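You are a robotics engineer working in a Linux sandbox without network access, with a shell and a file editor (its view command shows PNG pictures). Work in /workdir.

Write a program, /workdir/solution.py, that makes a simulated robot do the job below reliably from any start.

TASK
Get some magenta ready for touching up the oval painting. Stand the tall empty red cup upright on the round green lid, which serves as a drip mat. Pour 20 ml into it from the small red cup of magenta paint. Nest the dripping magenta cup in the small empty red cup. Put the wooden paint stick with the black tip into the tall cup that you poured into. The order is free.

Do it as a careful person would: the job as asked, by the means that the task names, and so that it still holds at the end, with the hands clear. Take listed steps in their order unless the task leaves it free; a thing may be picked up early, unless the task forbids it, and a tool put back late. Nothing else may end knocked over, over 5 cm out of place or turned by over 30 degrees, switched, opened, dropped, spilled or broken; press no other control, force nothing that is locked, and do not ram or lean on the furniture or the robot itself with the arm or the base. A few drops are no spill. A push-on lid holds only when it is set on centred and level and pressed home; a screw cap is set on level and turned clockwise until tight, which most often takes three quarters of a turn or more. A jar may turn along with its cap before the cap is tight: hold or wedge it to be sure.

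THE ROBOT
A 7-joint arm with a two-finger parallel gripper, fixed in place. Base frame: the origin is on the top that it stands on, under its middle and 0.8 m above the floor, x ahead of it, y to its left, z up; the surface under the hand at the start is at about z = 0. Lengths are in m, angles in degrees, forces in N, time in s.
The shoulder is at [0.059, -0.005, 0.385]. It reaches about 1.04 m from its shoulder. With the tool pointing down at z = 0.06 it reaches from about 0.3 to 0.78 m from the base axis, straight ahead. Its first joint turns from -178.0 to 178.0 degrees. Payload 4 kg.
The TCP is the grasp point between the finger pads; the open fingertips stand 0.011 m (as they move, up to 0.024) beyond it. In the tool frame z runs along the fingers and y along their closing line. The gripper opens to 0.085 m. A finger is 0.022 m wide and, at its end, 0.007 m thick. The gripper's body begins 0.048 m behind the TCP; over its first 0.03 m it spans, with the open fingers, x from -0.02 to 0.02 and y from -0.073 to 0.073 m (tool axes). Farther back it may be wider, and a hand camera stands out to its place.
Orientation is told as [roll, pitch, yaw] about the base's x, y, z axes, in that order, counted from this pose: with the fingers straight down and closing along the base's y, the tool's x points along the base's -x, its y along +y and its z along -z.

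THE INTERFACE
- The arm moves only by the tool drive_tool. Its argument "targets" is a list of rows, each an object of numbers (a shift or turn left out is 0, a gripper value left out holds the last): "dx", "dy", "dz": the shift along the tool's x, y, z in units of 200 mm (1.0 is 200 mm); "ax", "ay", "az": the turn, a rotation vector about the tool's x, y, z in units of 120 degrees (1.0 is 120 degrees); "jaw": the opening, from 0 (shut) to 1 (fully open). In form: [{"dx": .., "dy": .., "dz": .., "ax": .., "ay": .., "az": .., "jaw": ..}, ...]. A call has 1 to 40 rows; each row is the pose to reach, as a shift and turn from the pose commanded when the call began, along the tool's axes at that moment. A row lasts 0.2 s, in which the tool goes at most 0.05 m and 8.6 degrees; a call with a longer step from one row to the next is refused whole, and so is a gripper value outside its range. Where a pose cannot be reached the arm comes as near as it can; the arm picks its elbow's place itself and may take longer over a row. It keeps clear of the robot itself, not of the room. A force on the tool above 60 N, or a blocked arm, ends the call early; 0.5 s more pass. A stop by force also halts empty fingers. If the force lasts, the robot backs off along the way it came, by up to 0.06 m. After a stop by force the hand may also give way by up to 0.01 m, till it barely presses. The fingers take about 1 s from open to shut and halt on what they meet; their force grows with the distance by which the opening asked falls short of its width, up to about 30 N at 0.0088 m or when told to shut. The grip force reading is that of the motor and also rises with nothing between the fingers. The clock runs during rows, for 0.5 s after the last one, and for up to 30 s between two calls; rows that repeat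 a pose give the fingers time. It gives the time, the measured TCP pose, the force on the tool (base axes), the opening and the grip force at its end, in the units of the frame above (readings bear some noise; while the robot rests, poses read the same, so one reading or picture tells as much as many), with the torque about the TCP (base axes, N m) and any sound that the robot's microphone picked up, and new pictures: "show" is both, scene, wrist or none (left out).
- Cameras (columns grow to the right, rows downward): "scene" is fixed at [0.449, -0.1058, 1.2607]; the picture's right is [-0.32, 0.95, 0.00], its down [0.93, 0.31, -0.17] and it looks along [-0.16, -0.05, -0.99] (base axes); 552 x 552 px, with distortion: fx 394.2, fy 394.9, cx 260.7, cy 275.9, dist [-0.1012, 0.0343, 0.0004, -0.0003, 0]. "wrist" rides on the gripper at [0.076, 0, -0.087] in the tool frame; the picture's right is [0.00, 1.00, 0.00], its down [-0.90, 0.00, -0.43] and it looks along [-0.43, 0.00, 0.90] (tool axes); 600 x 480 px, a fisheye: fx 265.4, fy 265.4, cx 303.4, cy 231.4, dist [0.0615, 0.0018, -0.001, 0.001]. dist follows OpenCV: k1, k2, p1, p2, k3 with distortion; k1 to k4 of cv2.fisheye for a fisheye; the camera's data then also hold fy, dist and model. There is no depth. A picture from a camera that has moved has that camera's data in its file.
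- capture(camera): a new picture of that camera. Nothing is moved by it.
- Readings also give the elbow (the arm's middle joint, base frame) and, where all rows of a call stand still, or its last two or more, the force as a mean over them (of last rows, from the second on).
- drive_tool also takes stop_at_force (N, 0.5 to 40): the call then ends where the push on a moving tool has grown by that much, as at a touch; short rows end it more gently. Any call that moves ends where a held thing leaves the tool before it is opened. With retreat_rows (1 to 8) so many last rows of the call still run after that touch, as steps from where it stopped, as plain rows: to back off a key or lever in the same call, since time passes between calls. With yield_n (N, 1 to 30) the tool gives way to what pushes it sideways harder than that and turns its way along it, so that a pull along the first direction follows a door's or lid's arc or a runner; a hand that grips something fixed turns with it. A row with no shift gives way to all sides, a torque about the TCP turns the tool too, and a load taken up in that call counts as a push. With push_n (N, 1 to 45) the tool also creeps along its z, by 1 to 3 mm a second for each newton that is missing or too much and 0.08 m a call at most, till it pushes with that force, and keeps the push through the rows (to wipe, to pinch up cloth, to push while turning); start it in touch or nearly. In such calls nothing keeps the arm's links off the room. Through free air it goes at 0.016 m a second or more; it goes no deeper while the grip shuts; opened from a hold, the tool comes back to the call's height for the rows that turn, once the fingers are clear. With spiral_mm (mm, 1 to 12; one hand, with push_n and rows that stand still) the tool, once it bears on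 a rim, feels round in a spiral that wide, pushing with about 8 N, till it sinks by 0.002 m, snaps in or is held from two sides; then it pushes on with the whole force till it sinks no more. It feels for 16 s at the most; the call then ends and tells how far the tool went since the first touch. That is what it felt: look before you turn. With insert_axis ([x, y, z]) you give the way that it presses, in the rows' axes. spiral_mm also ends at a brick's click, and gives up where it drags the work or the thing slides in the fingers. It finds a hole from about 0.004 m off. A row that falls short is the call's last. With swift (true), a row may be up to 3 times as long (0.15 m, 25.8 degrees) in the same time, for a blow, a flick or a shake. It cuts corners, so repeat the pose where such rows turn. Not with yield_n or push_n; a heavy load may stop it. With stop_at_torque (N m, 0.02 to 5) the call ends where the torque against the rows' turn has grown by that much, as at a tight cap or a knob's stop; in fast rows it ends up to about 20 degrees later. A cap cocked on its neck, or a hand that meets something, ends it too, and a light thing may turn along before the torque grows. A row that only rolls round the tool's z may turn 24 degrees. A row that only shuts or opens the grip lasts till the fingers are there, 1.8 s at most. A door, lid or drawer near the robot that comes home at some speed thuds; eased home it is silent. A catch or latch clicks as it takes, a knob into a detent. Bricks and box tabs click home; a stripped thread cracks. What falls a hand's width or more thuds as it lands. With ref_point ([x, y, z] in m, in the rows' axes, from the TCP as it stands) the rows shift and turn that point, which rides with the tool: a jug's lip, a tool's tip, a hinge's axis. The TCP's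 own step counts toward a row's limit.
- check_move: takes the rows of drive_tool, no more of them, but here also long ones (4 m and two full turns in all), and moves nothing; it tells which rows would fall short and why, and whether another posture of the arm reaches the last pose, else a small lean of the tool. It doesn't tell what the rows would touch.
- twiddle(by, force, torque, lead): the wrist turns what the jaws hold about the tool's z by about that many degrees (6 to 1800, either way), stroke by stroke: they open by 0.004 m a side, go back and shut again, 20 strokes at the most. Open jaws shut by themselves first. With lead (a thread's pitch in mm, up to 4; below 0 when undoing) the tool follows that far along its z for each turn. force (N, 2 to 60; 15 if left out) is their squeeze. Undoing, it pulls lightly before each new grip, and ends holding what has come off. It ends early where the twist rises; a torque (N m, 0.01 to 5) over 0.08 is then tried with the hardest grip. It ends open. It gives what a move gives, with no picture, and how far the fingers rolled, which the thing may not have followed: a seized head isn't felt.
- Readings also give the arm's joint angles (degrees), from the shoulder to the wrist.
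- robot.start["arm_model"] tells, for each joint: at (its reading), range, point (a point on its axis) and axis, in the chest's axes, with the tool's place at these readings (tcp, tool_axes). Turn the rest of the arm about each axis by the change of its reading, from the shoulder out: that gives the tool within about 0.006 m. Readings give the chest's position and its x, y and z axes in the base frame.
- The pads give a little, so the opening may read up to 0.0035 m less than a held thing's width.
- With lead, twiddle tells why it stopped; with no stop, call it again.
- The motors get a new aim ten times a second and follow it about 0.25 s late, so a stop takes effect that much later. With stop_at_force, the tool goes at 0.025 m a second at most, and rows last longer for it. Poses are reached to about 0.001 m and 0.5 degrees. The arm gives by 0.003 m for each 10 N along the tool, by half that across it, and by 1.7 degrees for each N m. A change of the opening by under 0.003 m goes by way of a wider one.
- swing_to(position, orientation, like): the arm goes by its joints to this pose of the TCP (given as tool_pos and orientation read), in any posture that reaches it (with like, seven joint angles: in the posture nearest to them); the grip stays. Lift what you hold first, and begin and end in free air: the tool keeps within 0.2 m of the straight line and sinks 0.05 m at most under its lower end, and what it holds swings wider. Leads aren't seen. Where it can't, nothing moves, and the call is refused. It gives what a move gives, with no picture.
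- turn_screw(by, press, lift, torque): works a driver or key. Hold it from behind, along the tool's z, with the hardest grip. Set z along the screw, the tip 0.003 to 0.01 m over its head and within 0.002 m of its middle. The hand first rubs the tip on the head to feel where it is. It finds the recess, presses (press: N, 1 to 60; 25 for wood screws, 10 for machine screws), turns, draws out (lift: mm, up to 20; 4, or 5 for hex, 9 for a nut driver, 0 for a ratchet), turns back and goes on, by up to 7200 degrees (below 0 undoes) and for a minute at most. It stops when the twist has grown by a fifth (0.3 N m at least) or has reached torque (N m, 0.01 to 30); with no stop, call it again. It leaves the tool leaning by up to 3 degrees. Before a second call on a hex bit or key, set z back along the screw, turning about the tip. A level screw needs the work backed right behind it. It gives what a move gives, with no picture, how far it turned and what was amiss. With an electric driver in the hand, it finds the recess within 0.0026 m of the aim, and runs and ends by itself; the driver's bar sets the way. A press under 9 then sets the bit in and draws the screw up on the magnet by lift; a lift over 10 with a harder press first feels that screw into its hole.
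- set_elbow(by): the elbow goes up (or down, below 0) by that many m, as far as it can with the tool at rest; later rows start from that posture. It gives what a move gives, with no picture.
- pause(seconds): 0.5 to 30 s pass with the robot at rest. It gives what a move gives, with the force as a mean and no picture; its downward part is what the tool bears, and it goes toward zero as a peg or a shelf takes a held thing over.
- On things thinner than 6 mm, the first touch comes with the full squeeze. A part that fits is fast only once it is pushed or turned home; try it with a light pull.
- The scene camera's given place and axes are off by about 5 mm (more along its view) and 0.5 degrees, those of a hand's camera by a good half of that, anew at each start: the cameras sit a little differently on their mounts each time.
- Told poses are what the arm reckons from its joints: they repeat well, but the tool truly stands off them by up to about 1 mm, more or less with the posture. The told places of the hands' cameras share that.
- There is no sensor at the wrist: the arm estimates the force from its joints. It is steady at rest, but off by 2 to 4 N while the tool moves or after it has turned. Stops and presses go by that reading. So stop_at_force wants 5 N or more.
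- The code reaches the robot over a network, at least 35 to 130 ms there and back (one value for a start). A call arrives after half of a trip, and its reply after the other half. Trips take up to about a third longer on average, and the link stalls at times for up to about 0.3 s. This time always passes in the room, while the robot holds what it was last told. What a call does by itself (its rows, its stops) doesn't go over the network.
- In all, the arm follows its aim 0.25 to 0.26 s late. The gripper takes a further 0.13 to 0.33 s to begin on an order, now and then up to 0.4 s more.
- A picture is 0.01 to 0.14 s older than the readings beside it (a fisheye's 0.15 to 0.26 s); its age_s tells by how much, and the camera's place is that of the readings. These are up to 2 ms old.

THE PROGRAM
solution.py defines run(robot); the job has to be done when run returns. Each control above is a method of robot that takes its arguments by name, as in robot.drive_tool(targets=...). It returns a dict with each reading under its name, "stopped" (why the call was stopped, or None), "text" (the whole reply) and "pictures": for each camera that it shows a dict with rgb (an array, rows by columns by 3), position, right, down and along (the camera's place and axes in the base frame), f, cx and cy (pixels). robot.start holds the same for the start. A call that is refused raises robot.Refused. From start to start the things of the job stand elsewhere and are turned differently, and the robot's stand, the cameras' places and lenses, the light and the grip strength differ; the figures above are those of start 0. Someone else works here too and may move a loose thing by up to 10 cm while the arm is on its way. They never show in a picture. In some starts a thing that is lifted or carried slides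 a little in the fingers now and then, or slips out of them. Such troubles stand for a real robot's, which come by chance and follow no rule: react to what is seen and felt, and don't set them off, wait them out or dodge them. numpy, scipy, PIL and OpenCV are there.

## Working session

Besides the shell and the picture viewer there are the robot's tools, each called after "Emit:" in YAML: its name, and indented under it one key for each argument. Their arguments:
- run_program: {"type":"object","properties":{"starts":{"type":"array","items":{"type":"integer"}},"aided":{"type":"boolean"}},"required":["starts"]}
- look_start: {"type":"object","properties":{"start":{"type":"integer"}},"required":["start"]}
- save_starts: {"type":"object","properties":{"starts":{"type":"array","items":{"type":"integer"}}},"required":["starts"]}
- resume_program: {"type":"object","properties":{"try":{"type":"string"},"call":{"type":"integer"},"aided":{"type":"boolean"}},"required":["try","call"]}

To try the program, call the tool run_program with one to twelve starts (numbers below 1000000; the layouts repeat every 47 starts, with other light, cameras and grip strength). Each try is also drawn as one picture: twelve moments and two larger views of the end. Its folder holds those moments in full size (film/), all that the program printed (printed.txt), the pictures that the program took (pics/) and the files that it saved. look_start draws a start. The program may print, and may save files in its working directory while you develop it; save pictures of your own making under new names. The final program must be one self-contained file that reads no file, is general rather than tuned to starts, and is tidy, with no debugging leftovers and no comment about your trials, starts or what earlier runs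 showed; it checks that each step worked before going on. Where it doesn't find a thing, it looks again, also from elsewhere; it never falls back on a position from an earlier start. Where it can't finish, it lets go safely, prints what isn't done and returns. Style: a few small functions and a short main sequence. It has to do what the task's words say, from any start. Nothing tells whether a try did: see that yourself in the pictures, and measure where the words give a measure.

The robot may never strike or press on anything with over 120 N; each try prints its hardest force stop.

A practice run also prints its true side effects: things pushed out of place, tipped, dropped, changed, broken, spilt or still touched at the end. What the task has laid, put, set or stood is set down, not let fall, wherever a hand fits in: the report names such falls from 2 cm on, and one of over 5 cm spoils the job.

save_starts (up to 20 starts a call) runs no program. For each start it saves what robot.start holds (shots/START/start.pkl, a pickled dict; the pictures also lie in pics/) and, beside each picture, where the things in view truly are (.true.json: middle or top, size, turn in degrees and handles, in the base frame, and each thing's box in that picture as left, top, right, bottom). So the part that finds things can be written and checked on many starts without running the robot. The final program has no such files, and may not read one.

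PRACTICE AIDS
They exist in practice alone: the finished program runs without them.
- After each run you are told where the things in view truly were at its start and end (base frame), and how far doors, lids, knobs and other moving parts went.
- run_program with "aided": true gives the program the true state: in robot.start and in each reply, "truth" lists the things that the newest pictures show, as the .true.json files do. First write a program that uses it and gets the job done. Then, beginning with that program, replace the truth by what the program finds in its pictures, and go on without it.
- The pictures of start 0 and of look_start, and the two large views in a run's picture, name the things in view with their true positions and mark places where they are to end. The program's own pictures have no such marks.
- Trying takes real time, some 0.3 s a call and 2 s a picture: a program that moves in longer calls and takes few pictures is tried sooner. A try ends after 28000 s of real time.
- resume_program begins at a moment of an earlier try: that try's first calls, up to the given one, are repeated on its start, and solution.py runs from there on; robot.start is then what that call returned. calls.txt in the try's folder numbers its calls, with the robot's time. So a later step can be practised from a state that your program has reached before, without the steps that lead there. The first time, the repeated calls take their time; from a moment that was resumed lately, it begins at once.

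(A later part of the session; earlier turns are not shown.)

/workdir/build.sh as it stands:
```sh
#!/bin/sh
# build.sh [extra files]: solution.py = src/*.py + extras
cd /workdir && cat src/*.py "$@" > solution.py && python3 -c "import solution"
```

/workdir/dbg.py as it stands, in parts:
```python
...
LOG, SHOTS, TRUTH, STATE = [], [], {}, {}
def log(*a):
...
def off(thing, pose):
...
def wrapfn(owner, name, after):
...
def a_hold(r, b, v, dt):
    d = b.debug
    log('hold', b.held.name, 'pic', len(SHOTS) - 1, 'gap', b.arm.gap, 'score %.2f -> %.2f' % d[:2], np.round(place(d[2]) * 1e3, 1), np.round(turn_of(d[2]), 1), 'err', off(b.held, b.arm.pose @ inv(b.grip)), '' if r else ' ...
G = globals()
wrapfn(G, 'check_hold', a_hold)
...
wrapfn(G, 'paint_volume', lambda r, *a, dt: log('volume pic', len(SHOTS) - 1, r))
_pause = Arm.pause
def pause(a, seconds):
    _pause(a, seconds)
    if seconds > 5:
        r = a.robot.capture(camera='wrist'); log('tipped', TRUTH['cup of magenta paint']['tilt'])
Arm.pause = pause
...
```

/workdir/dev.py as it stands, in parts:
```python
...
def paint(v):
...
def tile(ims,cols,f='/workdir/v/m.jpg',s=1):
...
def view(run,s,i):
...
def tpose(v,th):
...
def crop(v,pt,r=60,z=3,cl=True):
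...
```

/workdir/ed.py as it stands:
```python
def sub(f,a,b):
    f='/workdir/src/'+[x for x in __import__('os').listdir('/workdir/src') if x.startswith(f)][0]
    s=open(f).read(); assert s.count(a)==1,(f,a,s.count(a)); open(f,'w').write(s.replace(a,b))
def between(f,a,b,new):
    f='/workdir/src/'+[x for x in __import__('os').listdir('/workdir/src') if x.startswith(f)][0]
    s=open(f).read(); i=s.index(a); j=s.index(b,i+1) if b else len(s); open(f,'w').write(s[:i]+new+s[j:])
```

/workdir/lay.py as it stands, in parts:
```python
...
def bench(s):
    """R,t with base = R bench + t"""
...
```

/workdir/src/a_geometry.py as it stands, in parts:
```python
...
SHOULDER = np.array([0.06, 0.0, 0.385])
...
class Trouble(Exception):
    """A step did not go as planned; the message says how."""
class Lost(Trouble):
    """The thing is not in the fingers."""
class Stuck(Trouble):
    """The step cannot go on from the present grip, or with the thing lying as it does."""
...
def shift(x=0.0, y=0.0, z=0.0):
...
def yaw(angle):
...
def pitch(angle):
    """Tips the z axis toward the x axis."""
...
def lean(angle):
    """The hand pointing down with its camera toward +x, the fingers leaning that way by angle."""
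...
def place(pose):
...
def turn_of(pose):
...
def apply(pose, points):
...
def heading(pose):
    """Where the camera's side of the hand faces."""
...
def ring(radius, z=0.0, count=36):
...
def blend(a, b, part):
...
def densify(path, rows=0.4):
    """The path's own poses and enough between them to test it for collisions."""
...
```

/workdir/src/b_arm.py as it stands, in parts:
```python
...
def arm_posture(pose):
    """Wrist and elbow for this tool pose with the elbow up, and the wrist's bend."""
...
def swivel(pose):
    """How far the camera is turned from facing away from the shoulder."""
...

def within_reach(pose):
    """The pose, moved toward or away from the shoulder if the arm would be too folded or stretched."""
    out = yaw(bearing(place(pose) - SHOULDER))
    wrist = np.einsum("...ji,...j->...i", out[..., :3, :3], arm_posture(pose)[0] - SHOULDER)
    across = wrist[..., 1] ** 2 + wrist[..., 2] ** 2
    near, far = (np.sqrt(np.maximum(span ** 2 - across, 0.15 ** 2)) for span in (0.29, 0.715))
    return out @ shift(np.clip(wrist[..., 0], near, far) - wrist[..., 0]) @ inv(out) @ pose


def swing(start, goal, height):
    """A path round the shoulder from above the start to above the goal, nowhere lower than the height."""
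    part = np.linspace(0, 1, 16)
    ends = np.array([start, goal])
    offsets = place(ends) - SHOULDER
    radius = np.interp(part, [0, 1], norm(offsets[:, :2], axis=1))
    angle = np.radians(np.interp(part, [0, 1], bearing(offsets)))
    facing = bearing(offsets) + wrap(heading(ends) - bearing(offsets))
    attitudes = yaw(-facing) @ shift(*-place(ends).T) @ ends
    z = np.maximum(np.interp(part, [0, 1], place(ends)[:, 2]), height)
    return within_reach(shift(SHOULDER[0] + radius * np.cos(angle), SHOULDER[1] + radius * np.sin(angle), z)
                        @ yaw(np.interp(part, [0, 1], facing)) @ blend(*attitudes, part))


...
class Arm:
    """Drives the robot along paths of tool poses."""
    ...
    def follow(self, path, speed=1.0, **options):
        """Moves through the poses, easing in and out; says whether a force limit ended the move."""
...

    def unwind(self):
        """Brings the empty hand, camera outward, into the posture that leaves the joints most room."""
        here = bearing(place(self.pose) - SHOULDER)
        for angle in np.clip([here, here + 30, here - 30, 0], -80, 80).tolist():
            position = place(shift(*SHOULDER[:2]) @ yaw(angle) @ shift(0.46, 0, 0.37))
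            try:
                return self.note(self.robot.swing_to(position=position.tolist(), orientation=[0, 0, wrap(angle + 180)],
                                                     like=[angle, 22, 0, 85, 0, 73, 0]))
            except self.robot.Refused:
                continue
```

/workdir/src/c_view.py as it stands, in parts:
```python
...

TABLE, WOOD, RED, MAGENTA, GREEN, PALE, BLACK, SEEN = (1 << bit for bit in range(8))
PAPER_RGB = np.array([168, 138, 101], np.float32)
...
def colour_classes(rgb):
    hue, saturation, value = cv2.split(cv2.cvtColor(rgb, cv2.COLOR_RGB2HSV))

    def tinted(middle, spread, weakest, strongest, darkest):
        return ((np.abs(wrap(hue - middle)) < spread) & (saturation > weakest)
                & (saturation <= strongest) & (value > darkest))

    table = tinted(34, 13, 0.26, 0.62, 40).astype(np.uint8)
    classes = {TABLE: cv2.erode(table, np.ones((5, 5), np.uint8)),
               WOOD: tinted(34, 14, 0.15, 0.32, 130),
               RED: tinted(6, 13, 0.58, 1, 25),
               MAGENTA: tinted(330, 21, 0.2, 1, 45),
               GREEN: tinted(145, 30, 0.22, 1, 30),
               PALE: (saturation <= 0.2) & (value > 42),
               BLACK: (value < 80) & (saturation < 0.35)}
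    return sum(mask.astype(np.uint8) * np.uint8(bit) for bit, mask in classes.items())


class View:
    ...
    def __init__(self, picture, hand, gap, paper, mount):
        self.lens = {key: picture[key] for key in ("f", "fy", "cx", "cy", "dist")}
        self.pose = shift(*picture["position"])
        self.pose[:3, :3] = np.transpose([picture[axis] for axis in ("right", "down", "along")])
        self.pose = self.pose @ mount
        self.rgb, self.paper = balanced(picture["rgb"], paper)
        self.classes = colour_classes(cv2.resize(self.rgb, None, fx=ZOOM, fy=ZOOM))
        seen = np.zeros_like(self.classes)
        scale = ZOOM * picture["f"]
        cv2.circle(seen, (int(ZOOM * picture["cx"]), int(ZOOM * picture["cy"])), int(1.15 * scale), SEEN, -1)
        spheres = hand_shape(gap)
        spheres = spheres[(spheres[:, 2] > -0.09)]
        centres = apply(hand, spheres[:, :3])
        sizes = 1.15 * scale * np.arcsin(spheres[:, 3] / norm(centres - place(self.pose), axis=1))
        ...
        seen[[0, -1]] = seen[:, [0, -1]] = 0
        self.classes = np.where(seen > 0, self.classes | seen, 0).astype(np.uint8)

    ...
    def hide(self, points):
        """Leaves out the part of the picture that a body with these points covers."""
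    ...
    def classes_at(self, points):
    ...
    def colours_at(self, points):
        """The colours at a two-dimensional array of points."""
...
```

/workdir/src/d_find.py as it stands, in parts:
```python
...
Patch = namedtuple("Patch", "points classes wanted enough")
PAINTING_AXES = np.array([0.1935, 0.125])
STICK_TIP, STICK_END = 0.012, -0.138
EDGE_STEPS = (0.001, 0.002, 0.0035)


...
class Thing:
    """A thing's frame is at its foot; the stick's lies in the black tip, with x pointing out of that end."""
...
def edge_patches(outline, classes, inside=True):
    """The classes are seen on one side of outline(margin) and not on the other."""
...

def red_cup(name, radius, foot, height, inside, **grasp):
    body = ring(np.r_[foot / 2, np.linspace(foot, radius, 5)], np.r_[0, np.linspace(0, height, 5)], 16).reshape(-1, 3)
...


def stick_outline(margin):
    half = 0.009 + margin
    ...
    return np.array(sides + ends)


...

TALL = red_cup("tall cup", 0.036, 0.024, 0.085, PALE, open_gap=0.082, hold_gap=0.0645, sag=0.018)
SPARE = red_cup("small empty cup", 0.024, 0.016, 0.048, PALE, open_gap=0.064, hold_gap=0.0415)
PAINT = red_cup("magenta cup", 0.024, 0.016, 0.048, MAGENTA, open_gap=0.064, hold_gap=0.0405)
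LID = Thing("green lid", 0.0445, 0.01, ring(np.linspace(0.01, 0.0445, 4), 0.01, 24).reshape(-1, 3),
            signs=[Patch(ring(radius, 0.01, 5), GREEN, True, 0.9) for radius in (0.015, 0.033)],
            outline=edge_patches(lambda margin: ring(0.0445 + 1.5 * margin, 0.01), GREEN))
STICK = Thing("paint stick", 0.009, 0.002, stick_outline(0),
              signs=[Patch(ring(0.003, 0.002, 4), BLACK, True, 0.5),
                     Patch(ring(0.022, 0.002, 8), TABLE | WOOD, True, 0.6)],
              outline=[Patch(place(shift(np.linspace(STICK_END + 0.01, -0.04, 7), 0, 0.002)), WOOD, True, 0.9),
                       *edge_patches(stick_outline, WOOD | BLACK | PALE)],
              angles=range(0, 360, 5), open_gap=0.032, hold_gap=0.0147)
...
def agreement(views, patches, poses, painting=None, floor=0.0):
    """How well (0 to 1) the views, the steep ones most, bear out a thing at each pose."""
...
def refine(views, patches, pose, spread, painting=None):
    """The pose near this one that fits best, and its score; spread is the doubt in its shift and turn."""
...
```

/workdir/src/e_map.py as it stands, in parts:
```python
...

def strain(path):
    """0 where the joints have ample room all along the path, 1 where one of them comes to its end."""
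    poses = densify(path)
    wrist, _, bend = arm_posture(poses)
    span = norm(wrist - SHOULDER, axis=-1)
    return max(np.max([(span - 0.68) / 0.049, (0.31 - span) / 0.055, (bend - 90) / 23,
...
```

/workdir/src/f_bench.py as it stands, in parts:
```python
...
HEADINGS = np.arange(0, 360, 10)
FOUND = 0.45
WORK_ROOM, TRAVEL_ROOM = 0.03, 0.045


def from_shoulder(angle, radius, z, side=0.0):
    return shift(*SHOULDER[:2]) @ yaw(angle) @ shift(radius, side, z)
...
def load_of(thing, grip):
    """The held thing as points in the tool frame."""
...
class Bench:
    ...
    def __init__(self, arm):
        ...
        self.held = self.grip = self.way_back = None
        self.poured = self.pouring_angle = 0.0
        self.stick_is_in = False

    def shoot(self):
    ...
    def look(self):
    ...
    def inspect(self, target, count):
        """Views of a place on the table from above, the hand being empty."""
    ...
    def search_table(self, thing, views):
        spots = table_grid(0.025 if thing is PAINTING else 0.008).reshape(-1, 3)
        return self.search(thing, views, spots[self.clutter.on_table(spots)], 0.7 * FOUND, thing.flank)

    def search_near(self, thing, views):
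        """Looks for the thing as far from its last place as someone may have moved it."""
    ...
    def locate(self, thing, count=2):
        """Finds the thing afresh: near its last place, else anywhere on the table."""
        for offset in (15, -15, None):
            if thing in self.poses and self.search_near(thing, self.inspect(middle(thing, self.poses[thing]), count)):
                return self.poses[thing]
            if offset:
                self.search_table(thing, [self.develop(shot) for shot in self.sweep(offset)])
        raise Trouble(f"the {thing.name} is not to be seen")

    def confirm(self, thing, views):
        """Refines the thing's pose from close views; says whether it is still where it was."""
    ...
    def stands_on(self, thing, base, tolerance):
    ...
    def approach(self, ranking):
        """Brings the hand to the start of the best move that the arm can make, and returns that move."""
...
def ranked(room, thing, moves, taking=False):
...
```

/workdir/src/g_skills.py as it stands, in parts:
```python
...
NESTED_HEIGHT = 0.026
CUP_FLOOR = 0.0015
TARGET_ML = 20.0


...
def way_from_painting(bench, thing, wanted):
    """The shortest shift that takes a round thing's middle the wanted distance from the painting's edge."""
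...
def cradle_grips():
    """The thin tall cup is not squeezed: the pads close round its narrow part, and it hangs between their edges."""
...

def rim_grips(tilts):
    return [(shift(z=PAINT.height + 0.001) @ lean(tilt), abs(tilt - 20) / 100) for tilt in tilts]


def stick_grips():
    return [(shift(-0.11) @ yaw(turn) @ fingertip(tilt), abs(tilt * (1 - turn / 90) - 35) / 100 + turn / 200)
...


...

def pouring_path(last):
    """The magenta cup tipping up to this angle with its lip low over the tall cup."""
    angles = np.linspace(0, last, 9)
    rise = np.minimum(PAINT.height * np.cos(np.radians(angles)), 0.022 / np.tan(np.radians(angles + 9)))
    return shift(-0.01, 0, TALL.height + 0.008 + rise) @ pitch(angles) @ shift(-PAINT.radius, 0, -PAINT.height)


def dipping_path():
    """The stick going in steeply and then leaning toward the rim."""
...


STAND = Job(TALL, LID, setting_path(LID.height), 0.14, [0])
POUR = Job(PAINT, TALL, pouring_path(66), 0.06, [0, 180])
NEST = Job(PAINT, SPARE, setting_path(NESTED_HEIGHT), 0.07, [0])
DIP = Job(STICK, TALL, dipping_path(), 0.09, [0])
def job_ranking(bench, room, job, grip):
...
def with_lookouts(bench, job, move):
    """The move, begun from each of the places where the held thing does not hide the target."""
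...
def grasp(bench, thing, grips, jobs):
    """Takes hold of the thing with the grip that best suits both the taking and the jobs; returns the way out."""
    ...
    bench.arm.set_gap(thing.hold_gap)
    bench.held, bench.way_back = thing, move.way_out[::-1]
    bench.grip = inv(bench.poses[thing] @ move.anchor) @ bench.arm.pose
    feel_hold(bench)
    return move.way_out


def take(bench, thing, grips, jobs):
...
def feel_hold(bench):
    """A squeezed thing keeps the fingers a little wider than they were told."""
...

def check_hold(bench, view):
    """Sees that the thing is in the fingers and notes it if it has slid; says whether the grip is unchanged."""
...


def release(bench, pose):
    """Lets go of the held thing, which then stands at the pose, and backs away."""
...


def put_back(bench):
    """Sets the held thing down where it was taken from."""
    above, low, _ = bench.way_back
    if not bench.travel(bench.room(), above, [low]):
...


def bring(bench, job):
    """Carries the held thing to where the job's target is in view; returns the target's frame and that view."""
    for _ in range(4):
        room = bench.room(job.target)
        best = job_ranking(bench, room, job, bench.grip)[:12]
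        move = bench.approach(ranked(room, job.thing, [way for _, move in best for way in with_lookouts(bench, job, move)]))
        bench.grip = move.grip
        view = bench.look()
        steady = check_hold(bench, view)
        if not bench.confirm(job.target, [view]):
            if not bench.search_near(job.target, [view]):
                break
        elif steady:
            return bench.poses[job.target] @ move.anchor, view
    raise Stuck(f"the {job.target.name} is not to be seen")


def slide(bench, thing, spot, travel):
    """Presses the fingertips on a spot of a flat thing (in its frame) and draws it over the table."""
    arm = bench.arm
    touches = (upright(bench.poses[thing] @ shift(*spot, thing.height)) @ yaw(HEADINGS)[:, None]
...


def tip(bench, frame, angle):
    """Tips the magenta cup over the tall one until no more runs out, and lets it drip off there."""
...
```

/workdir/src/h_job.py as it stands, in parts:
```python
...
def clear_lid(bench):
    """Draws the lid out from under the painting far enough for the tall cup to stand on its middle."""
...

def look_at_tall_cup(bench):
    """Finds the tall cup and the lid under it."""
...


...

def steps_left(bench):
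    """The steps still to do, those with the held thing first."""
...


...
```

```bash
cd /workdir; cat t8.py; ls -d runs/018_* runs/019_* | tr '\n' ' '; cat kin.py | head -60
```

```text
from dev import *
class FakeArm: gap=.085
def mk(f):
    V,T=load(f);b=Bench(FakeArm());b.clutter=Clutter(V[:10])
    for th in (PAINTING,TALL,PAINT,SPARE,LID,STICK): b.search_table(th,V[:10])
    for v in V[10:]: b.clutter.carve(v)
    return b,V,T
def hmap(b,T,S):
    C=b.clutter;H=np.zeros(C.table.shape);ij=np.round((S[:,:2]-C.cells[0,0,0,:2])/.01).astype(int);np.maximum.at(H,tuple(ij.T),S[:,2])
    im=cv2.applyColorMap((np.clip(H/.27,0,1)*255).astype(np.uint8),cv2.COLORMAP_TURBO)[...,::-1].copy();im[(H==0)]=255;im[(H==0)&~C.table]=180
    im=cv2.resize(im,None,fx=3,fy=3,interpolation=cv2.INTER_NEAREST)
    for n,t in T.items(): cv2.circle(im,(int((t['centre'][1]+1.005)*300),int((t['centre'][0]+.305)*300)),int(min(t.get('size',[0,0])[:2])*150),(255,0,255) if 'mix' in n else (0,0,0),1)
    return im
def fmt(r): return '%5.2f/%4.0f/%-2d'%(r[0][0],swivel(r[0][1].way_in[-1]),len(r)) if r else '     -       '
if __name__=='__main__':
    ims=[]
    for f in sorted(glob.glob(sys.argv[1])):
        b,V,T=mk(f);print(f);t=time.time()
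        ims.append(hmap(b,T,b.room().tree.data))
        def show(th,grips,jobs):
            room=b.room(th);R=[ranked(room,th,taking_moves(b,th,g),True) for g,_ in grips]
            grips=[g for g,r in zip(grips,R) if r or th is not STICK];R=[r for r in R if r or th is not STICK]
            print(' take',*map(fmt,R))
            for j in jobs: room=b.room(th,j.target);print(' job ',*[fmt(job_ranking(b,room,j,g)) for g,_ in grips])
        show(TALL,cradle_grips(),[STAND])
        b.poses[TALL]=b.poses[LID]@shift(z=.01)
        show(PAINT,rim_grips((10,20,30,40)),[POUR,NEST])
        show(STICK,stick_grips(),[DIP]);print(' %.0fs'%(time.time()-t))
    tile(ims,3)
runs/018_start0 runs/018_start10 runs/018_start26 runs/018_start35 runs/018_start38 runs/018_start8 runs/019_start15 runs/019_start3 runs/019_start45 runs/019_start9 import numpy as np
from scipy.spatial.transform import Rotation as Rot
class Kin:
    def __init__(s,start):
        m=start['arm_model']; C=np.array(start['chest axes']).T; o=np.array(start['chest position'])
        s.at=np.radians(m['at']); s.lim=np.radians(m['range'])
        s.pt=np.array(m['point'])@C.T+o; s.ax=np.array(m['axis'])@C.T; s.ax/=np.linalg.norm(s.ax,axis=1,keepdims=True)
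        s.tcp=C@m['tcp']+o; s.R=C@np.array(m['tool_axes']).T
    def fk(s,q):
        q=np.atleast_2d(q); R=np.broadcast_to(np.eye(3),(len(q),3,3)); t=np.zeros((len(q),3)); P=[];A=[]
        for j in range(7):
            P.append(R@s.pt[j]+t);A.append(R@s.ax[j])
            R=R@Rot.from_rotvec(np.outer(q[:,j]-s.at[j],s.ax[j])).as_matrix(); t=P[-1]-R@s.pt[j]
        return R@s.tcp+t,R@s.R,np.stack(P,1),np.stack(A,1)
    def step(s,q,p,R,n=4,w=None):
        q=np.atleast_2d(q).copy()
        for _ in range(n):
            t,Rt,P,A=s.fk(q)
            J=np.concatenate([np.cross(A,t[:,None]-P),0.3*A],2).transpose(0,2,1)
            e=np.concatenate([p-t,0.3*Rot.from_matrix(R@Rt.transpose(0,2,1)).as_rotvec()],1)
            W=np.ones(7) if w is None else w
            q+=W*(J.transpose(0,2,1)@np.linalg.solve((J*W)@J.transpose(0,2,1)+1e-5*np.eye(6),e[...,None]))[...,0]
        return q
```

```bash
cd /workdir; cat > t11.py <<'E'
exec(open('dev.py').read())
ims=[]
for run,s,ids in ((40,35,(34,38,39,40,41)),):
    for i in ids:
        v=view(run,s,i); ims.append(v.rgb)
ims.append(paint(view(40,35,41)))
tile(ims,3)
E
python3 t11.py
```

```text
(no output)
```

View /workdir/v/m.jpg

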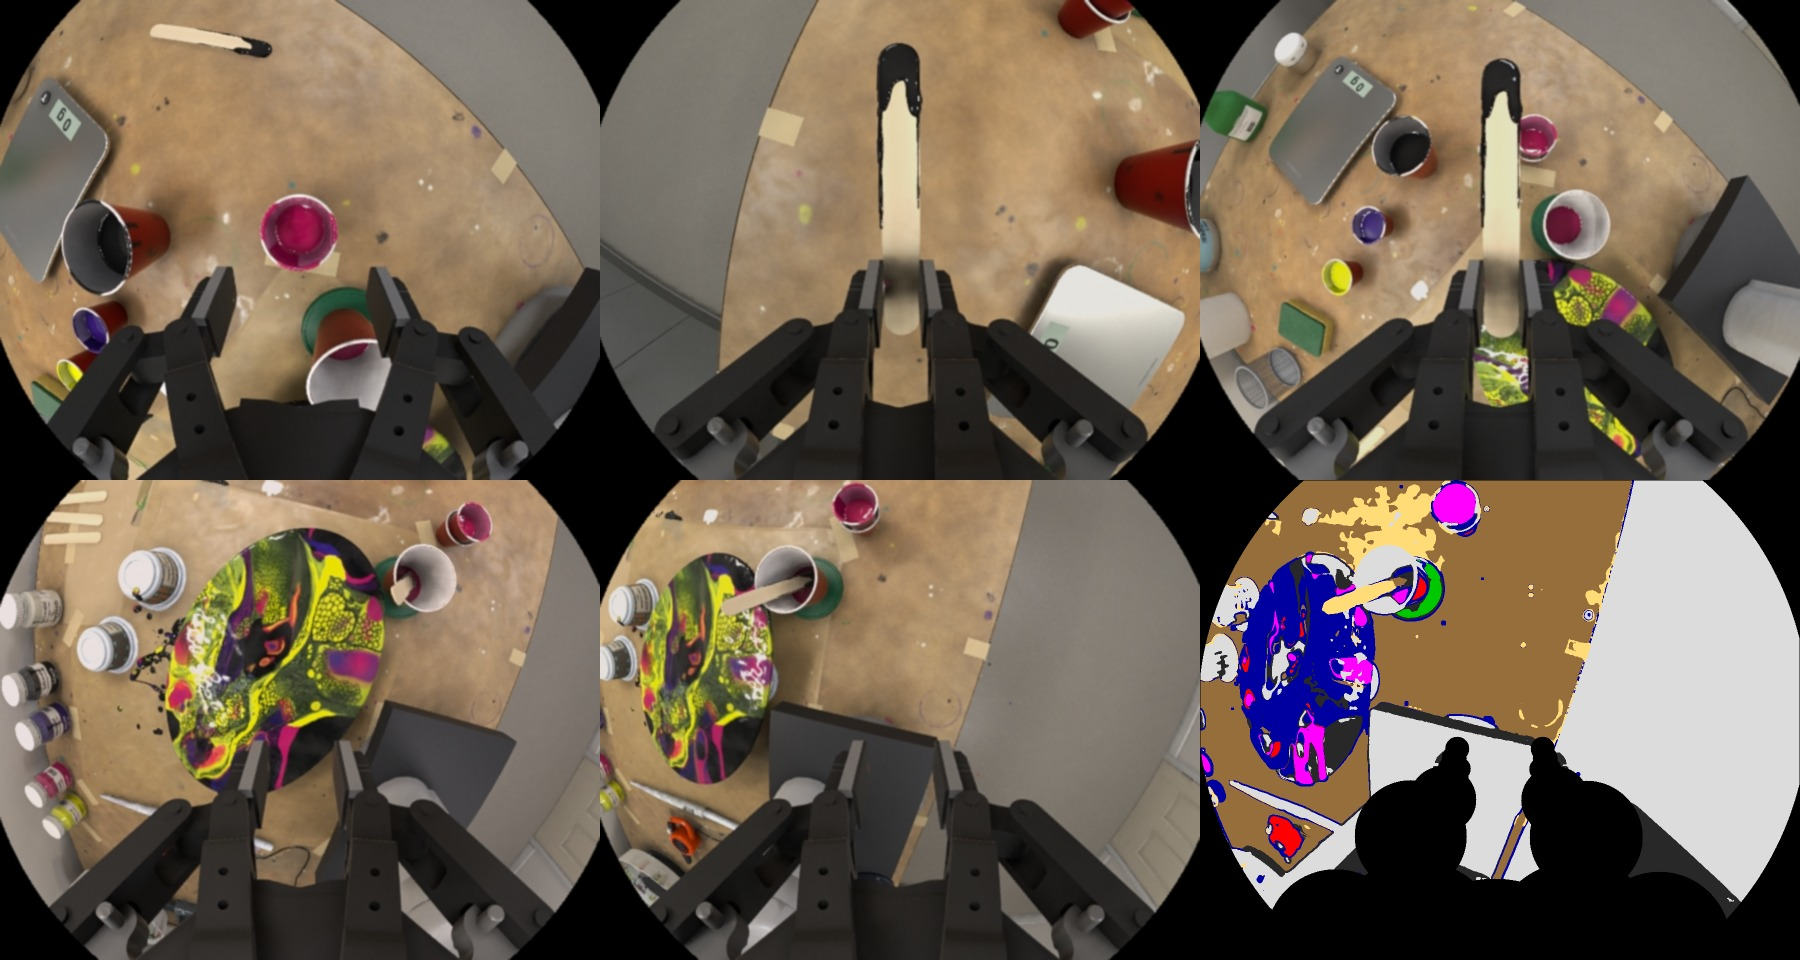

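```bash
cd /workdir; cat > t14.py <<'E'
exec(open('dev.py').read())
import re
ims=[]
for run,s in ((40,38),(40,35),(40,10),(40,8),(40,3),(40,26),(35,9),(35,45)):
    V=[view(run,s,i) for i in range(10)]
    T=V[-1].p['truth']
    o=[]
    for n in ('mixing cup','cup of black paint'):
        t=T[n]; P=shift(*t['centre'][:2])
        pose,sc=refine(V,[*TALL.flank,*TALL.signs,*TALL.outline],P,[.004,.004,0,0,0,0])
        o.append((t['size'],round(sc,2),[round(agreement(V,[p],pose[None])[0],2) for p in [*TALL.flank,*TALL.signs,*TALL.outline]]))
        w=sorted(V,key=lambda v:-((v.classes_at(place(P)+[0,0,.085])&SEEN>0)*(place(v.pose)-place(P))[2]/norm(place(v.pose)-place(P))))
        if s in (38,35,10,8):
            for v in w[:2]: ims+=crop(v,place(P)+[0,0,.06],r=40,z=3)
    print(s,o)
tile(ims,8)
E
python3 t14.py | sed 's/np.float64//g'
```

```text
38 [([0.072, 0.068, 0.085], (0.41), [(1.0), (1.0), (0.98), (0.42)]), ([0.072, 0.068, 0.085], (0.35), [(1.0), (0.5), (0.73), (0.94)])]
35 [([0.072, 0.068, 0.085], (0.61), [(1.0), (1.0), (0.97), (0.63)]), ([0.072, 0.068, 0.085], (0.42), [(1.0), (0.59), (0.75), (0.96)])]
10 [([0.072, 0.068, 0.085], (0.88), [(1.0), (1.0), (0.98), (0.9)]), ([0.072, 0.068, 0.085], (0.14), [(1.0), (0.3), (0.51), (0.9)])]
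8 [([0.072, 0.068, 0.085], (0.9), [(1.0), (1.0), (0.97), (0.93)]), ([0.072, 0.068, 0.085], (0.32), [(1.0), (0.5), (0.68), (0.94)])]
3 [([0.072, 0.068, 0.085], (0.84), [(1.0), (1.0), (0.93), (0.9)]), ([0.072, 0.068, 0.085], (0.26), [(1.0), (0.44), (0.65), (0.93)])]
26 [([0.072, 0.068, 0.085], (0.92), [(1.0), (1.0), (0.99), (0.94)]), ([0.072, 0.068, 0.085], (0.37), [(1.0), (0.62), (0.62), (0.96)])]
9 [([0.072, 0.068, 0.085], (0.9), [(1.0), (1.0), (0.99), (0.92)]), ([0.072, 0.068, 0.085], (0.41), [(1.0), (0.58), (0.72), (0.98)])]
45 [([0.072, 0.068, 0.085], (0.92), [(1.0), (1.0), (0.97), (0.95)]), ([0.072, 0.068, 0.085], (0.3), [(1.0), (0.47), (0.72), (0.91)])]
```

View /workdir/v/m.jpg

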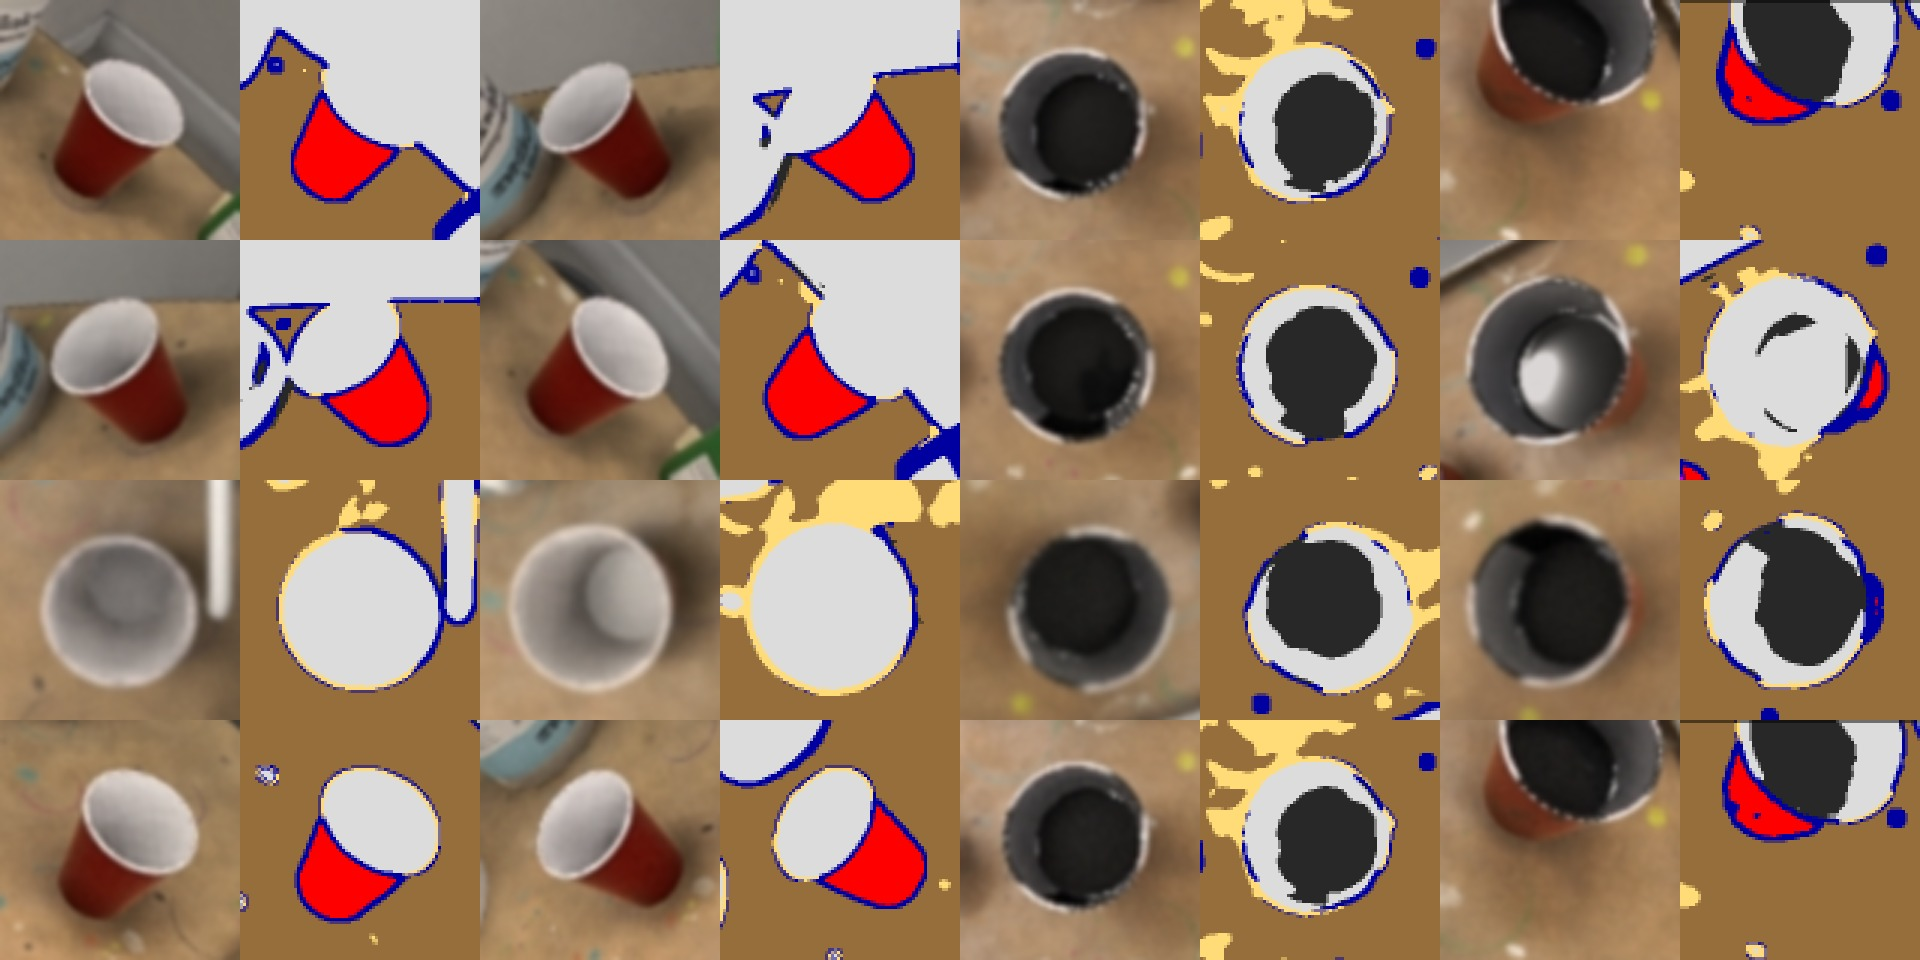

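```bash
cd /workdir; cp -r src src_v2; cat > e1.py <<'E'
from ed import *
between('b','def within_reach','def swing','''def joint_strain(pose):
    """0 where elbow and wrist have ample room, 1 where one of them comes to its end."""
    wrist, _, bend = arm_posture(pose)
    span = norm(wrist - SHOULDER, axis=-1)
    return np.max([(span - 0.68) / 0.049, (0.31 - span) / 0.055, (bend - 90) / 23], axis=0).clip(min=0)


def within_reach(pose):
    """The pose, moved toward or away from the shoulder if a joint would be near its end."""
    out = (place(pose) - SHOULDER) * [1, 1, 0]
    steps = np.maximum(np.arange(-40, 40) * 0.008, min(0.18 - norm(out), 0))
    options = shift(*np.outer(out / norm(out), steps)) @ pose
    return options[np.argmin(np.maximum(joint_strain(options), 0.6) + np.abs(steps))]


''')
sub('b','''    return within_reach(shift(SHOULDER[0] + radius * np.cos(angle), SHOULDER[1] + radius * np.sin(angle), z)
                        @ yaw(np.interp(part, [0, 1], facing)) @ blend(*attitudes, part))''',
'''    spots = shift(SHOULDER[0] + radius * np.cos(angle), SHOULDER[1] + radius * np.sin(angle), z)
    poses = spots @ yaw(np.interp(part, [0, 1], facing)) @ blend(*attitudes, part)
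    return np.array([within_reach(pose) for pose in poses])''')
between('e','def strain',None,'''def strain(path):
    """0 where all joints have ample room along the whole path, 1 where one of them comes to its end."""
    poses = densify(path)
    return max(joint_strain(poses).max(), (np.abs(swivel(poses)).max() - 60) / 105)
''')
sub('c','TABLE, WOOD, RED, MAGENTA, GREEN, PALE, BLACK, SEEN = (1 << bit for bit in range(8))','TABLE, WOOD, RED, MAGENTA, GREEN, PALE, WHITE, BLACK, SEEN = (1 << bit for bit in range(9))')
sub('c','''               BLACK:''','''               WHITE: (saturation <= 0.2) & (value > 110),
               BLACK:''')
sub('c','mask.astype(np.uint8) * np.uint8(bit)','mask.astype(np.uint16) * np.uint16(bit)')
sub('c','self.classes | seen, 0).astype(np.uint8)','self.classes | seen, 0).astype(np.uint16)')
between('d','def red_cup','def stick_outline','''def red_cup(name, radius, foot, height, rim, signs, **grasp):
    """The signs are rings on the cup's mouth: (share of its radius, classes, share of the ring that shows them)."""
    body = ring(np.r_[foot / 2, np.linspace(foot, radius, 5)], np.r_[0, np.linspace(0, height, 5)], 16).reshape(-1, 3)
    signs = [Patch(ring(share * radius, height, 9), classes, True, enough) for share, classes, enough in signs]
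    glare = 0.0017 if rim == PALE else 0.0003  # a white rim looks this much wider than it is
    outline = edge_patches(lambda margin: ring(radius + glare + margin, height), rim)
    flank = (Patch(ring(0.8 * foot, 0.2 * height, 5), RED, True, 0.1),)
    return Thing(name, radius, height, body, signs, outline, flank, **grasp)


''')
between('d','TALL = red_cup','LID = Thing','''TALL = red_cup("tall cup", 0.036, 0.024, 0.085, PALE, [(0.4, PALE | MAGENTA | WOOD, 0.8), (0.8, WHITE | WOOD, 0.6)],
               open_gap=0.082, hold_gap=0.0645, sag=0.018)
SPARE = red_cup("small empty cup", 0.024, SMALL_FOOT, 0.048, PALE, [(0.4, PALE, 0.8)], open_gap=0.064, hold_gap=0.0415)
PAINT = red_cup("magenta cup", 0.024, SMALL_FOOT, 0.048, PALE | MAGENTA, [(0.4, MAGENTA, 0.8)],
                open_gap=0.064, hold_gap=0.0405)
''')
sub('d','STICK_TIP, STICK_END = 0.012, -0.138\n','STICK_TIP, STICK_END = 0.012, -0.138\nSMALL_FOOT = 0.016\n')
sub('f','0.7 * FOUND, thing.flank','FOUND / 2, thing.flank')
sub('f','''count)):
                return self.poses[thing]''','''count)):
                if self.arm.is_wound():
                    self.arm.unwind()
                return self.poses[thing]''')
sub('b','''    def unwind(self):''','''    def is_wound(self):
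        _, shoulder, upper_arm, *_ = self.reply["joint angles"]
        return shoulder < 0 or abs(upper_arm) > 35

    def unwind(self):''')
sub('f','''        self.poured = self.pouring_angle = 0.0
''','''        self.poured, self.pouring_angle = 0.0, POURING_ANGLE
''')
sub('f','WORK_ROOM, TRAVEL_ROOM = 0.03, 0.045\n','''WORK_ROOM, TRAVEL_ROOM = 0.03, 0.045
TARGET_ML = 20.0
POURING_ANGLE, ML_PER_DEGREE = 60.5, 0.85  # tipped this far, the small cup keeps 15 of its 35 ml
''')
sub('g','TARGET_ML = 20.0\n','')
between('g','def rim_grips','def stick_grips','''def rim_grips(*tilts):
    """Grips on a small cup; the more upright the hand, the better the camera sees the cup's foot."""
    return [(shift(z=PAINT.height + 0.001) @ lean(tilt), abs(tilt) / 200 + 0.5 * (tilt > 10)) for tilt in tilts]


''')
between('g','def pouring_path','def dipping_path','''def pouring_path(last):
    """The magenta cup tipping up to this angle, its lip over the tall cup's middle and its foot just above the rim."""
    angles = np.linspace(0, last, 9)
    lip = shift(0.008, 0, TALL.height + 0.012 + PAINT.height * np.cos(np.radians(angles + 9)))
    return lip @ pitch(angles) @ shift(-PAINT.radius, 0, -PAINT.height)


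''')
sub('g','''    bench.held, bench.way_back = thing, move.way_out[::-1]
    bench.grip = inv(bench.poses[thing] @ move.anchor) @ bench.arm.pose
''','''    bench.held, bench.grip = thing, inv(bench.poses[thing] @ move.anchor) @ bench.arm.pose
    bench.way_back = move.way_out[::-1] @ inv(bench.grip)
''')
between('g','def check_hold','def release','''def foot_patches(grip):
    """The edge of a held small cup's foot, as far as the camera sees it past the rim."""
    sides = yaw(heading(grip) + np.linspace(-45, 45, 15))
    inside, outside = edge_patches(lambda margin: place(sides @ shift(SMALL_FOOT + margin)), RED)
    return [inside._replace(classes=RED | MAGENTA), outside]


def fit_held(bench, view, patches, play):
    """The grip that fits the view best, the thing having this much play in the fingers, and its score."""
    pivot = shift(*place(bench.grip))
    patches = [patch._replace(points=apply(inv(pivot), patch.points)) for patch in patches]
    pose, score = refine([view], patches, bench.arm.pose @ inv(bench.grip) @ pivot, play)
    return pivot @ inv(pose) @ bench.arm.pose, score


def check_hold(bench, view):
    """Sees that the thing is in the fingers and notes it if it has slid; says whether the grip is unchanged."""
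    feel_hold(bench)
    thing, grip = bench.held, bench.grip
    if thing is TALL:
        _, score = fit_held(bench, view, thing.outline[:1], [0.004, 0.001, 0.008, 0, 0, 0])
        bench.debug = (score, score, grip, grip)
        if score < 0.7:
            raise Lost("the tall cup is not in the fingers")
    else:
        patches = thing.outline + foot_patches(grip) if thing is PAINT else thing.outline
        play = [0.005, 0.001, 0.005, 0, 6, 0] if thing is PAINT else [0.005, 0.001, 0, 0, 8, 2]
        _, before = fit_held(bench, view, patches, [0.001, 0.001, 0.001, 0, 0, 0.5])
        fitted, score = fit_held(bench, view, patches, play)
        bench.debug = (before, score, grip, fitted)
        if score > max(before + 0.15, FOUND):
            bench.grip = fitted
    view.hide(apply(bench.arm.pose, load_of(thing, bench.grip)))
    return bench.grip is grip


''')
sub('g','above, low, _ = bench.way_back','above, low, _ = bench.way_back @ bench.grip')
between('g','def bring','def slide','''def bring(bench, job):
    """Carries the held thing to where the job's target is in view.

    Returns a function that turns a path of the thing in the target's frame into tool poses.
    """
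    for _ in range(4):
        room = bench.room(job.target)
        ways = [way for _, move in job_ranking(bench, room, job, bench.grip)[:12] for way in with_lookouts(bench, job, move)]
        move = bench.approach(ranked(room, job.thing, ways))
        view = bench.look()
        steady = check_hold(bench, view)
        if not bench.confirm(job.target, [view]):
            if not bench.search_near(job.target, [view]):
                break
        elif steady:
            return lambda path: bench.poses[job.target] @ move.anchor @ path @ move.grip
    raise Stuck(f"the {job.target.name} is not to be seen")


''')
between('g','def tip',None,'''def tip(arm, path):
    """Tips the magenta cup until no more runs out, lets it drip off over the tall cup and comes back."""
    lookout = arm.pose
    arm.follow(path[:5], 0.4)
    arm.follow(path[5:], 0.2)
    arm.pause(8)
    arm.follow(path[:2:-1], 0.4)
    arm.pause(3)
    arm.follow([*path[2::-1], lookout], 0.4)


def paint_volume(view, cup):
    """Millilitres in the tall cup at this pose, from how much wider than its floor the paint looks."""
    if agreement([view], [Patch(ring(0.014, 0.01, 24), MAGENTA | RED, True, 1)], cup[None])[0] < 0.7:
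        return 0.0
    points = apply(cup, ring(np.arange(0.022, 0.032, 0.00005), CUP_FLOOR, 120))
    brightening = ndimage.gaussian_filter1d(view.colours_at(points)[..., 1], 6, axis=0, order=1)
    edge = points[brightening.argmax(axis=0), np.arange(120), :2]
    circle = optimize.least_squares(lambda fit: (norm(edge - fit[:2], axis=1) - fit[2]) / 0.0003,
                                    [*place(cup)[:2], 0.027], loss="cauchy", x_scale=0.001).x
    sight_slope = circle[2] / (place(view.pose)[2] - place(cup)[2])
    depth = (circle[2] - FLOOR_RADIUS) / (WALL_SLOPE + sight_slope)
    return 1e6 * np.pi * (FLOOR_RADIUS + WALL_SLOPE * depth / 2) ** 2 * depth


def stick_shows(views, cup):
    """Whether a stick leans in the tall cup at this pose."""
    poses = (cup @ yaw(HEADINGS))[:, None] @ np.array([leaning_stick(0.017, CUP_FLOOR, slant) for slant in (22, 28, 34)])
    return agreement(views, STICK.outline[:1], poses.reshape(-1, 4, 4)).max() > 0.55
''')
between('g','def dipping_path','STAND =','''def leaning_stick(x, z, slant):
    return shift(x, 0, z) @ pitch(90 - slant) @ shift(-STICK_TIP)


def dipping_path():
    """The stick going in steeply and then leaning toward the rim."""
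    return np.array([leaning_stick(0.004, TALL.height + 0.04, 12), leaning_stick(0.008, 0.015, 12),
                     leaning_stick(0.012, CUP_FLOOR + 0.004, 24)])


''')
sub('g','CUP_FLOOR = 0.0015\n','CUP_FLOOR, FLOOR_RADIUS, WALL_SLOPE = 0.0015, 0.0253, 0.115  # inside the tall cup\n')
between('h','def look_at_tall_cup','def steps_left','''def find_tall_cup(bench):
    """Looks at the tall cup from two sides and returns the views."""
    views = bench.inspect(place(bench.poses[TALL]), 2)
    if not bench.search_near(TALL, views):
        raise Trouble("the tall cup is not to be seen")
    return views


def find_lid_under_cup(bench, views):
    for view in views:
        view.hide(apply(bench.poses[TALL], TALL.body))
    if not bench.confirm(LID, views) and not bench.search_near(LID, views):
        del bench.poses[LID]
    if not bench.stands_on(TALL, LID, LID.radius):
        bench.poses[TALL][2, 3] = 0


def stand_tall_cup(bench):
    if bench.held is not TALL:
        if not bench.stands_on(TALL, LID, LID.radius):
            clear_lid(bench)
        bench.locate(TALL, 3)
        take(bench, TALL, cradle_grips(), [STAND])
    path = bring(bench, STAND)(STAND.path)
    bench.arm.follow(path[:2], 0.4)
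    bench.arm.follow(path[2:], 0.1, stop_at_force=8)
    release(bench, bench.poses[LID] @ STAND.path[-1])
    find_lid_under_cup(bench, find_tall_cup(bench))


def clear_spare(bench):
    """Sets the small empty cup just clear of the painting if it stands under it."""
    bench.locate(SPARE)
    travel = way_from_painting(bench, SPARE, SPARE.radius + 0.012)
    if norm(travel) > 0.006:
        way_out = grasp(bench, SPARE, rim_grips(-40, -30, -20, 10, 20, 30, 40, 50), [])
        bench.arm.follow([*way_out[:2], shift(z=-0.004) @ way_out[1]], 0.1)
        release(bench, shift(*travel) @ bench.poses[SPARE])


def take_paint(bench, jobs):
    if bench.held is not PAINT:
        clear_spare(bench)
        bench.locate(PAINT)
        take(bench, PAINT, rim_grips(-20, -10, 0, 10, 20), jobs)


def pour_paint(bench):
    """Tipping to the same angle again pours no more, so a pour during which the cup slid is simply repeated."""
    take_paint(bench, [POUR, NEST])
    tip(bench.arm, bring(bench, POUR)(pouring_path(bench.pouring_angle)))
    view = bench.look()
    if not check_hold(bench, view):
        raise Trouble("the magenta cup slid in the fingers")
    if not bench.confirm(TALL, [view]):
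        raise Trouble("the tall cup is no longer where it was")
    bench.poured = paint_volume(view, bench.poses[TALL])
    bench.poured = 20


def nest_cups(bench):
    take_paint(bench, [NEST])
    path = bring(bench, NEST)(NEST.path)
    bench.arm.follow(path[:2], 0.3)
    touched = bench.arm.follow([shift(z=-0.008) @ path[2]], 0.06, stop_at_force=5)
    if not touched or place(bench.arm.pose)[2] > place(path[2])[2] + 0.013:
        raise Trouble("the magenta cup does not sink into the empty one")
    release(bench, bench.poses[SPARE] @ NEST.path[-1])
    if not bench.confirm(PAINT, [bench.look()]):
        del bench.poses[PAINT]


def add_stick(bench):
    if bench.held is not STICK:
        inward = (SHOULDER - place(bench.locate(STICK))) * [1, 1, 0]
        try:
            take(bench, STICK, stick_grips(), [DIP])
        except Stuck:
            slide(bench, STICK, (-0.1, 0), 0.1 * inward / norm(inward))
            return
    path = bring(bench, DIP)(DIP.path)
    bench.arm.follow(path[:1], 0.5)
    bench.arm.follow(path[1:], 0.2)
    release(bench, bench.poses[STICK])
    views = find_tall_cup(bench)
    bench.stick_is_in = stick_shows(views, bench.poses[TALL])
    find_lid_under_cup(bench, views)


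''')
E
python3 e1.py
python3 - <<'E'
s=open('/workdir/dbg.py').read()
a=s.index("    d = b.debug"); b=s.index("G = globals()")
s=s[:a]+'''    d = b.debug; ch = d[2] @ inv(d[3]); pv = shift(*place(d[2])); ch = inv(pv) @ ch @ pv
    log('hold', b.held.name, 'pic', len(SHOTS) - 1, 'gap', b.arm.gap, 'score %.2f -> %.2f' % d[:2], np.round(place(ch) * 1e3, 1), np.round(turn_of(ch), 1), 'err', off(b.held, b.arm.pose @ inv(b.grip)), '' if r else 'SLID')
'''+s[b:]
s=s.replace("_pause = Arm.pause","wrapfn(G, 'stick_shows', lambda r, *a, dt: log('stick shows', r))\nwrapfn(Arm, 'unwind', lambda r, a, dt: log('unwind'))\n_pause = Arm.pause")
s=s.replace("""        r = a.robot.capture(camera='wrist'); log(""","""        STATE['bench'].shoot(); log(""")
open('/workdir/dbg.py','w').write(s)
E
sed -i 's/rim_grips((10,20,30,40))/rim_grips(-20,-10,0,10,20)/' t8.py
./build.sh dbg.py && cat > t14.py <<'E'
exec(open('dev.py').read())
for run,s in ((40,38),(40,35),(40,10),(40,8),(40,3),(40,26),(35,9),(35,45)):
    V=[view(run,s,i) for i in range(10)]
    T=V[-1].p['truth']
    o=[]
    for n in ('mixing cup','cup of black paint'):
        t=T[n]; P=shift(*t['centre'][:2])
        pose,sc=refine(V,[*TALL.flank,*TALL.signs,*TALL.outline],P,[.004,.004,0,0,0,0])
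        o.append((round(sc,2),[round(agreement(V,[p],pose[None])[0],2) for p in [*TALL.flank,*TALL.signs,*TALL.outline]]))
    print(s,o)
for run,s,ids in ((40,35,(21,22,29,32,39,40,41)),(40,3,(24,25,32,35)),(40,8,(18,19,26,31)),(40,10,(18,19,27,28,35,42))):
    for i in ids:
        v=view(run,s,i); P=tpose(v,TALL)
        if v.p['held']: v.hide(apply(v.hand,load_of(PAINT if 'mag' in v.p['held'] else STICK,v.p['grip'])))
        pose,sc=refine([v],[*TALL.signs,*TALL.outline],P,[.003,.003,0,0,0,0])
        print(s,i,round(sc,2),[round(agreement([v],[p],pose[None])[0],2) for p in [*TALL.signs,*TALL.outline]],'vol %.1f'%paint_volume(v,pose),stick_shows([v],pose))
E
python3 t14.py | sed 's/np.float64//g'
```

```text
38 [((0.41), [(1.0), (1.0), (1.0), (0.98), (0.42)]), ((0.1), [(1.0), (0.71), (0.61), (0.33), (0.69)])]
35 [((0.61), [(1.0), (1.0), (1.0), (0.97), (0.63)]), ((0.14), [(1.0), (0.67), (0.66), (0.43), (0.72)])]
10 [((0.88), [(1.0), (1.0), (1.0), (0.98), (0.9)]), ((0.04), [(1.0), (0.36), (0.35), (0.41), (0.67)])]
8 [((0.9), [(1.0), (1.0), (1.0), (0.97), (0.93)]), ((0.09), [(1.0), (0.72), (0.54), (0.35), (0.69)])]
3 [((0.84), [(1.0), (1.0), (1.0), (0.93), (0.9)]), ((0.09), [(1.0), (0.74), (0.55), (0.33), (0.7)])]
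26 [((0.92), [(1.0), (1.0), (1.0), (0.99), (0.94)]), ((0.08), [(1.0), (0.52), (0.64), (0.35), (0.7)])]
9 [((0.9), [(1.0), (1.0), (1.0), (0.99), (0.92)]), ((0.15), [(1.0), (0.8), (0.65), (0.36), (0.8)])]
45 [((0.92), [(1.0), (1.0), (1.0), (0.97), (0.95)]), ((0.09), [(1.0), (0.75), (0.53), (0.32), (0.71)])]
35 21 0.9 [(1.0), (1.0), (0.99), (0.91)] vol 0.0 False
35 22 0.82 [(1.0), (1.0), (0.99), (0.83)] vol 0.0 False
35 29 0.96 [(1.0), (1.0), (0.99), (0.97)] vol 0.0 False
35 32 0.92 [(1.0), (1.0), (0.95), (0.96)] vol 11.0 False
35 39 0.94 [(1.0), (1.0), (0.97), (0.97)] vol 8.7 False
35 40 0.79 [(1.0), (1.0), (0.87), (0.9)] vol 0.0 True
35 41 0.72 [(0.96), (1.0), (0.88), (0.85)] vol 0.0 True
3 24 0.51 [(1.0), (1.0), (0.99), (0.51)] vol 0.0 False
3 25 0.9 [(1.0), (1.0), (0.99), (0.91)] vol 0.0 False
3 32 0.79 [(1.0), (1.0), (0.99), (0.79)] vol 0.0 False
3 35 0.75 [(1.0), (1.0), (0.99), (0.76)] vol 18.7 False
8 18 0.7 [(1.0), (1.0), (0.99), (0.7)] vol 0.0 False
8 19 0.97 [(1.0), (1.0), (0.99), (0.98)] vol 0.0 False
8 26 0.95 [(1.0), (1.0), (0.97), (0.99)] vol 0.0 False
8 31 0.78 [(1.0), (1.0), (0.92), (0.85)] vol 9.2 False
10 18 0.89 [(1.0), (1.0), (0.99), (0.9)] vol 0.0 False
10 19 0.87 [(1.0), (1.0), (0.99), (0.89)] vol 0.0 False
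10 27 0.98 [(1.0), (1.0), (0.99), (0.99)] vol 0.0 False
10 28 0.98 [(1.0), (1.0), (0.99), (0.99)] vol 2.1 False
10 35 0.98 [(1.0), (1.0), (0.99), (0.99)] vol 2.8 False
10 42 0.95 [(1.0), (1.0), (0.99), (0.96)] vol 0.0 False
```

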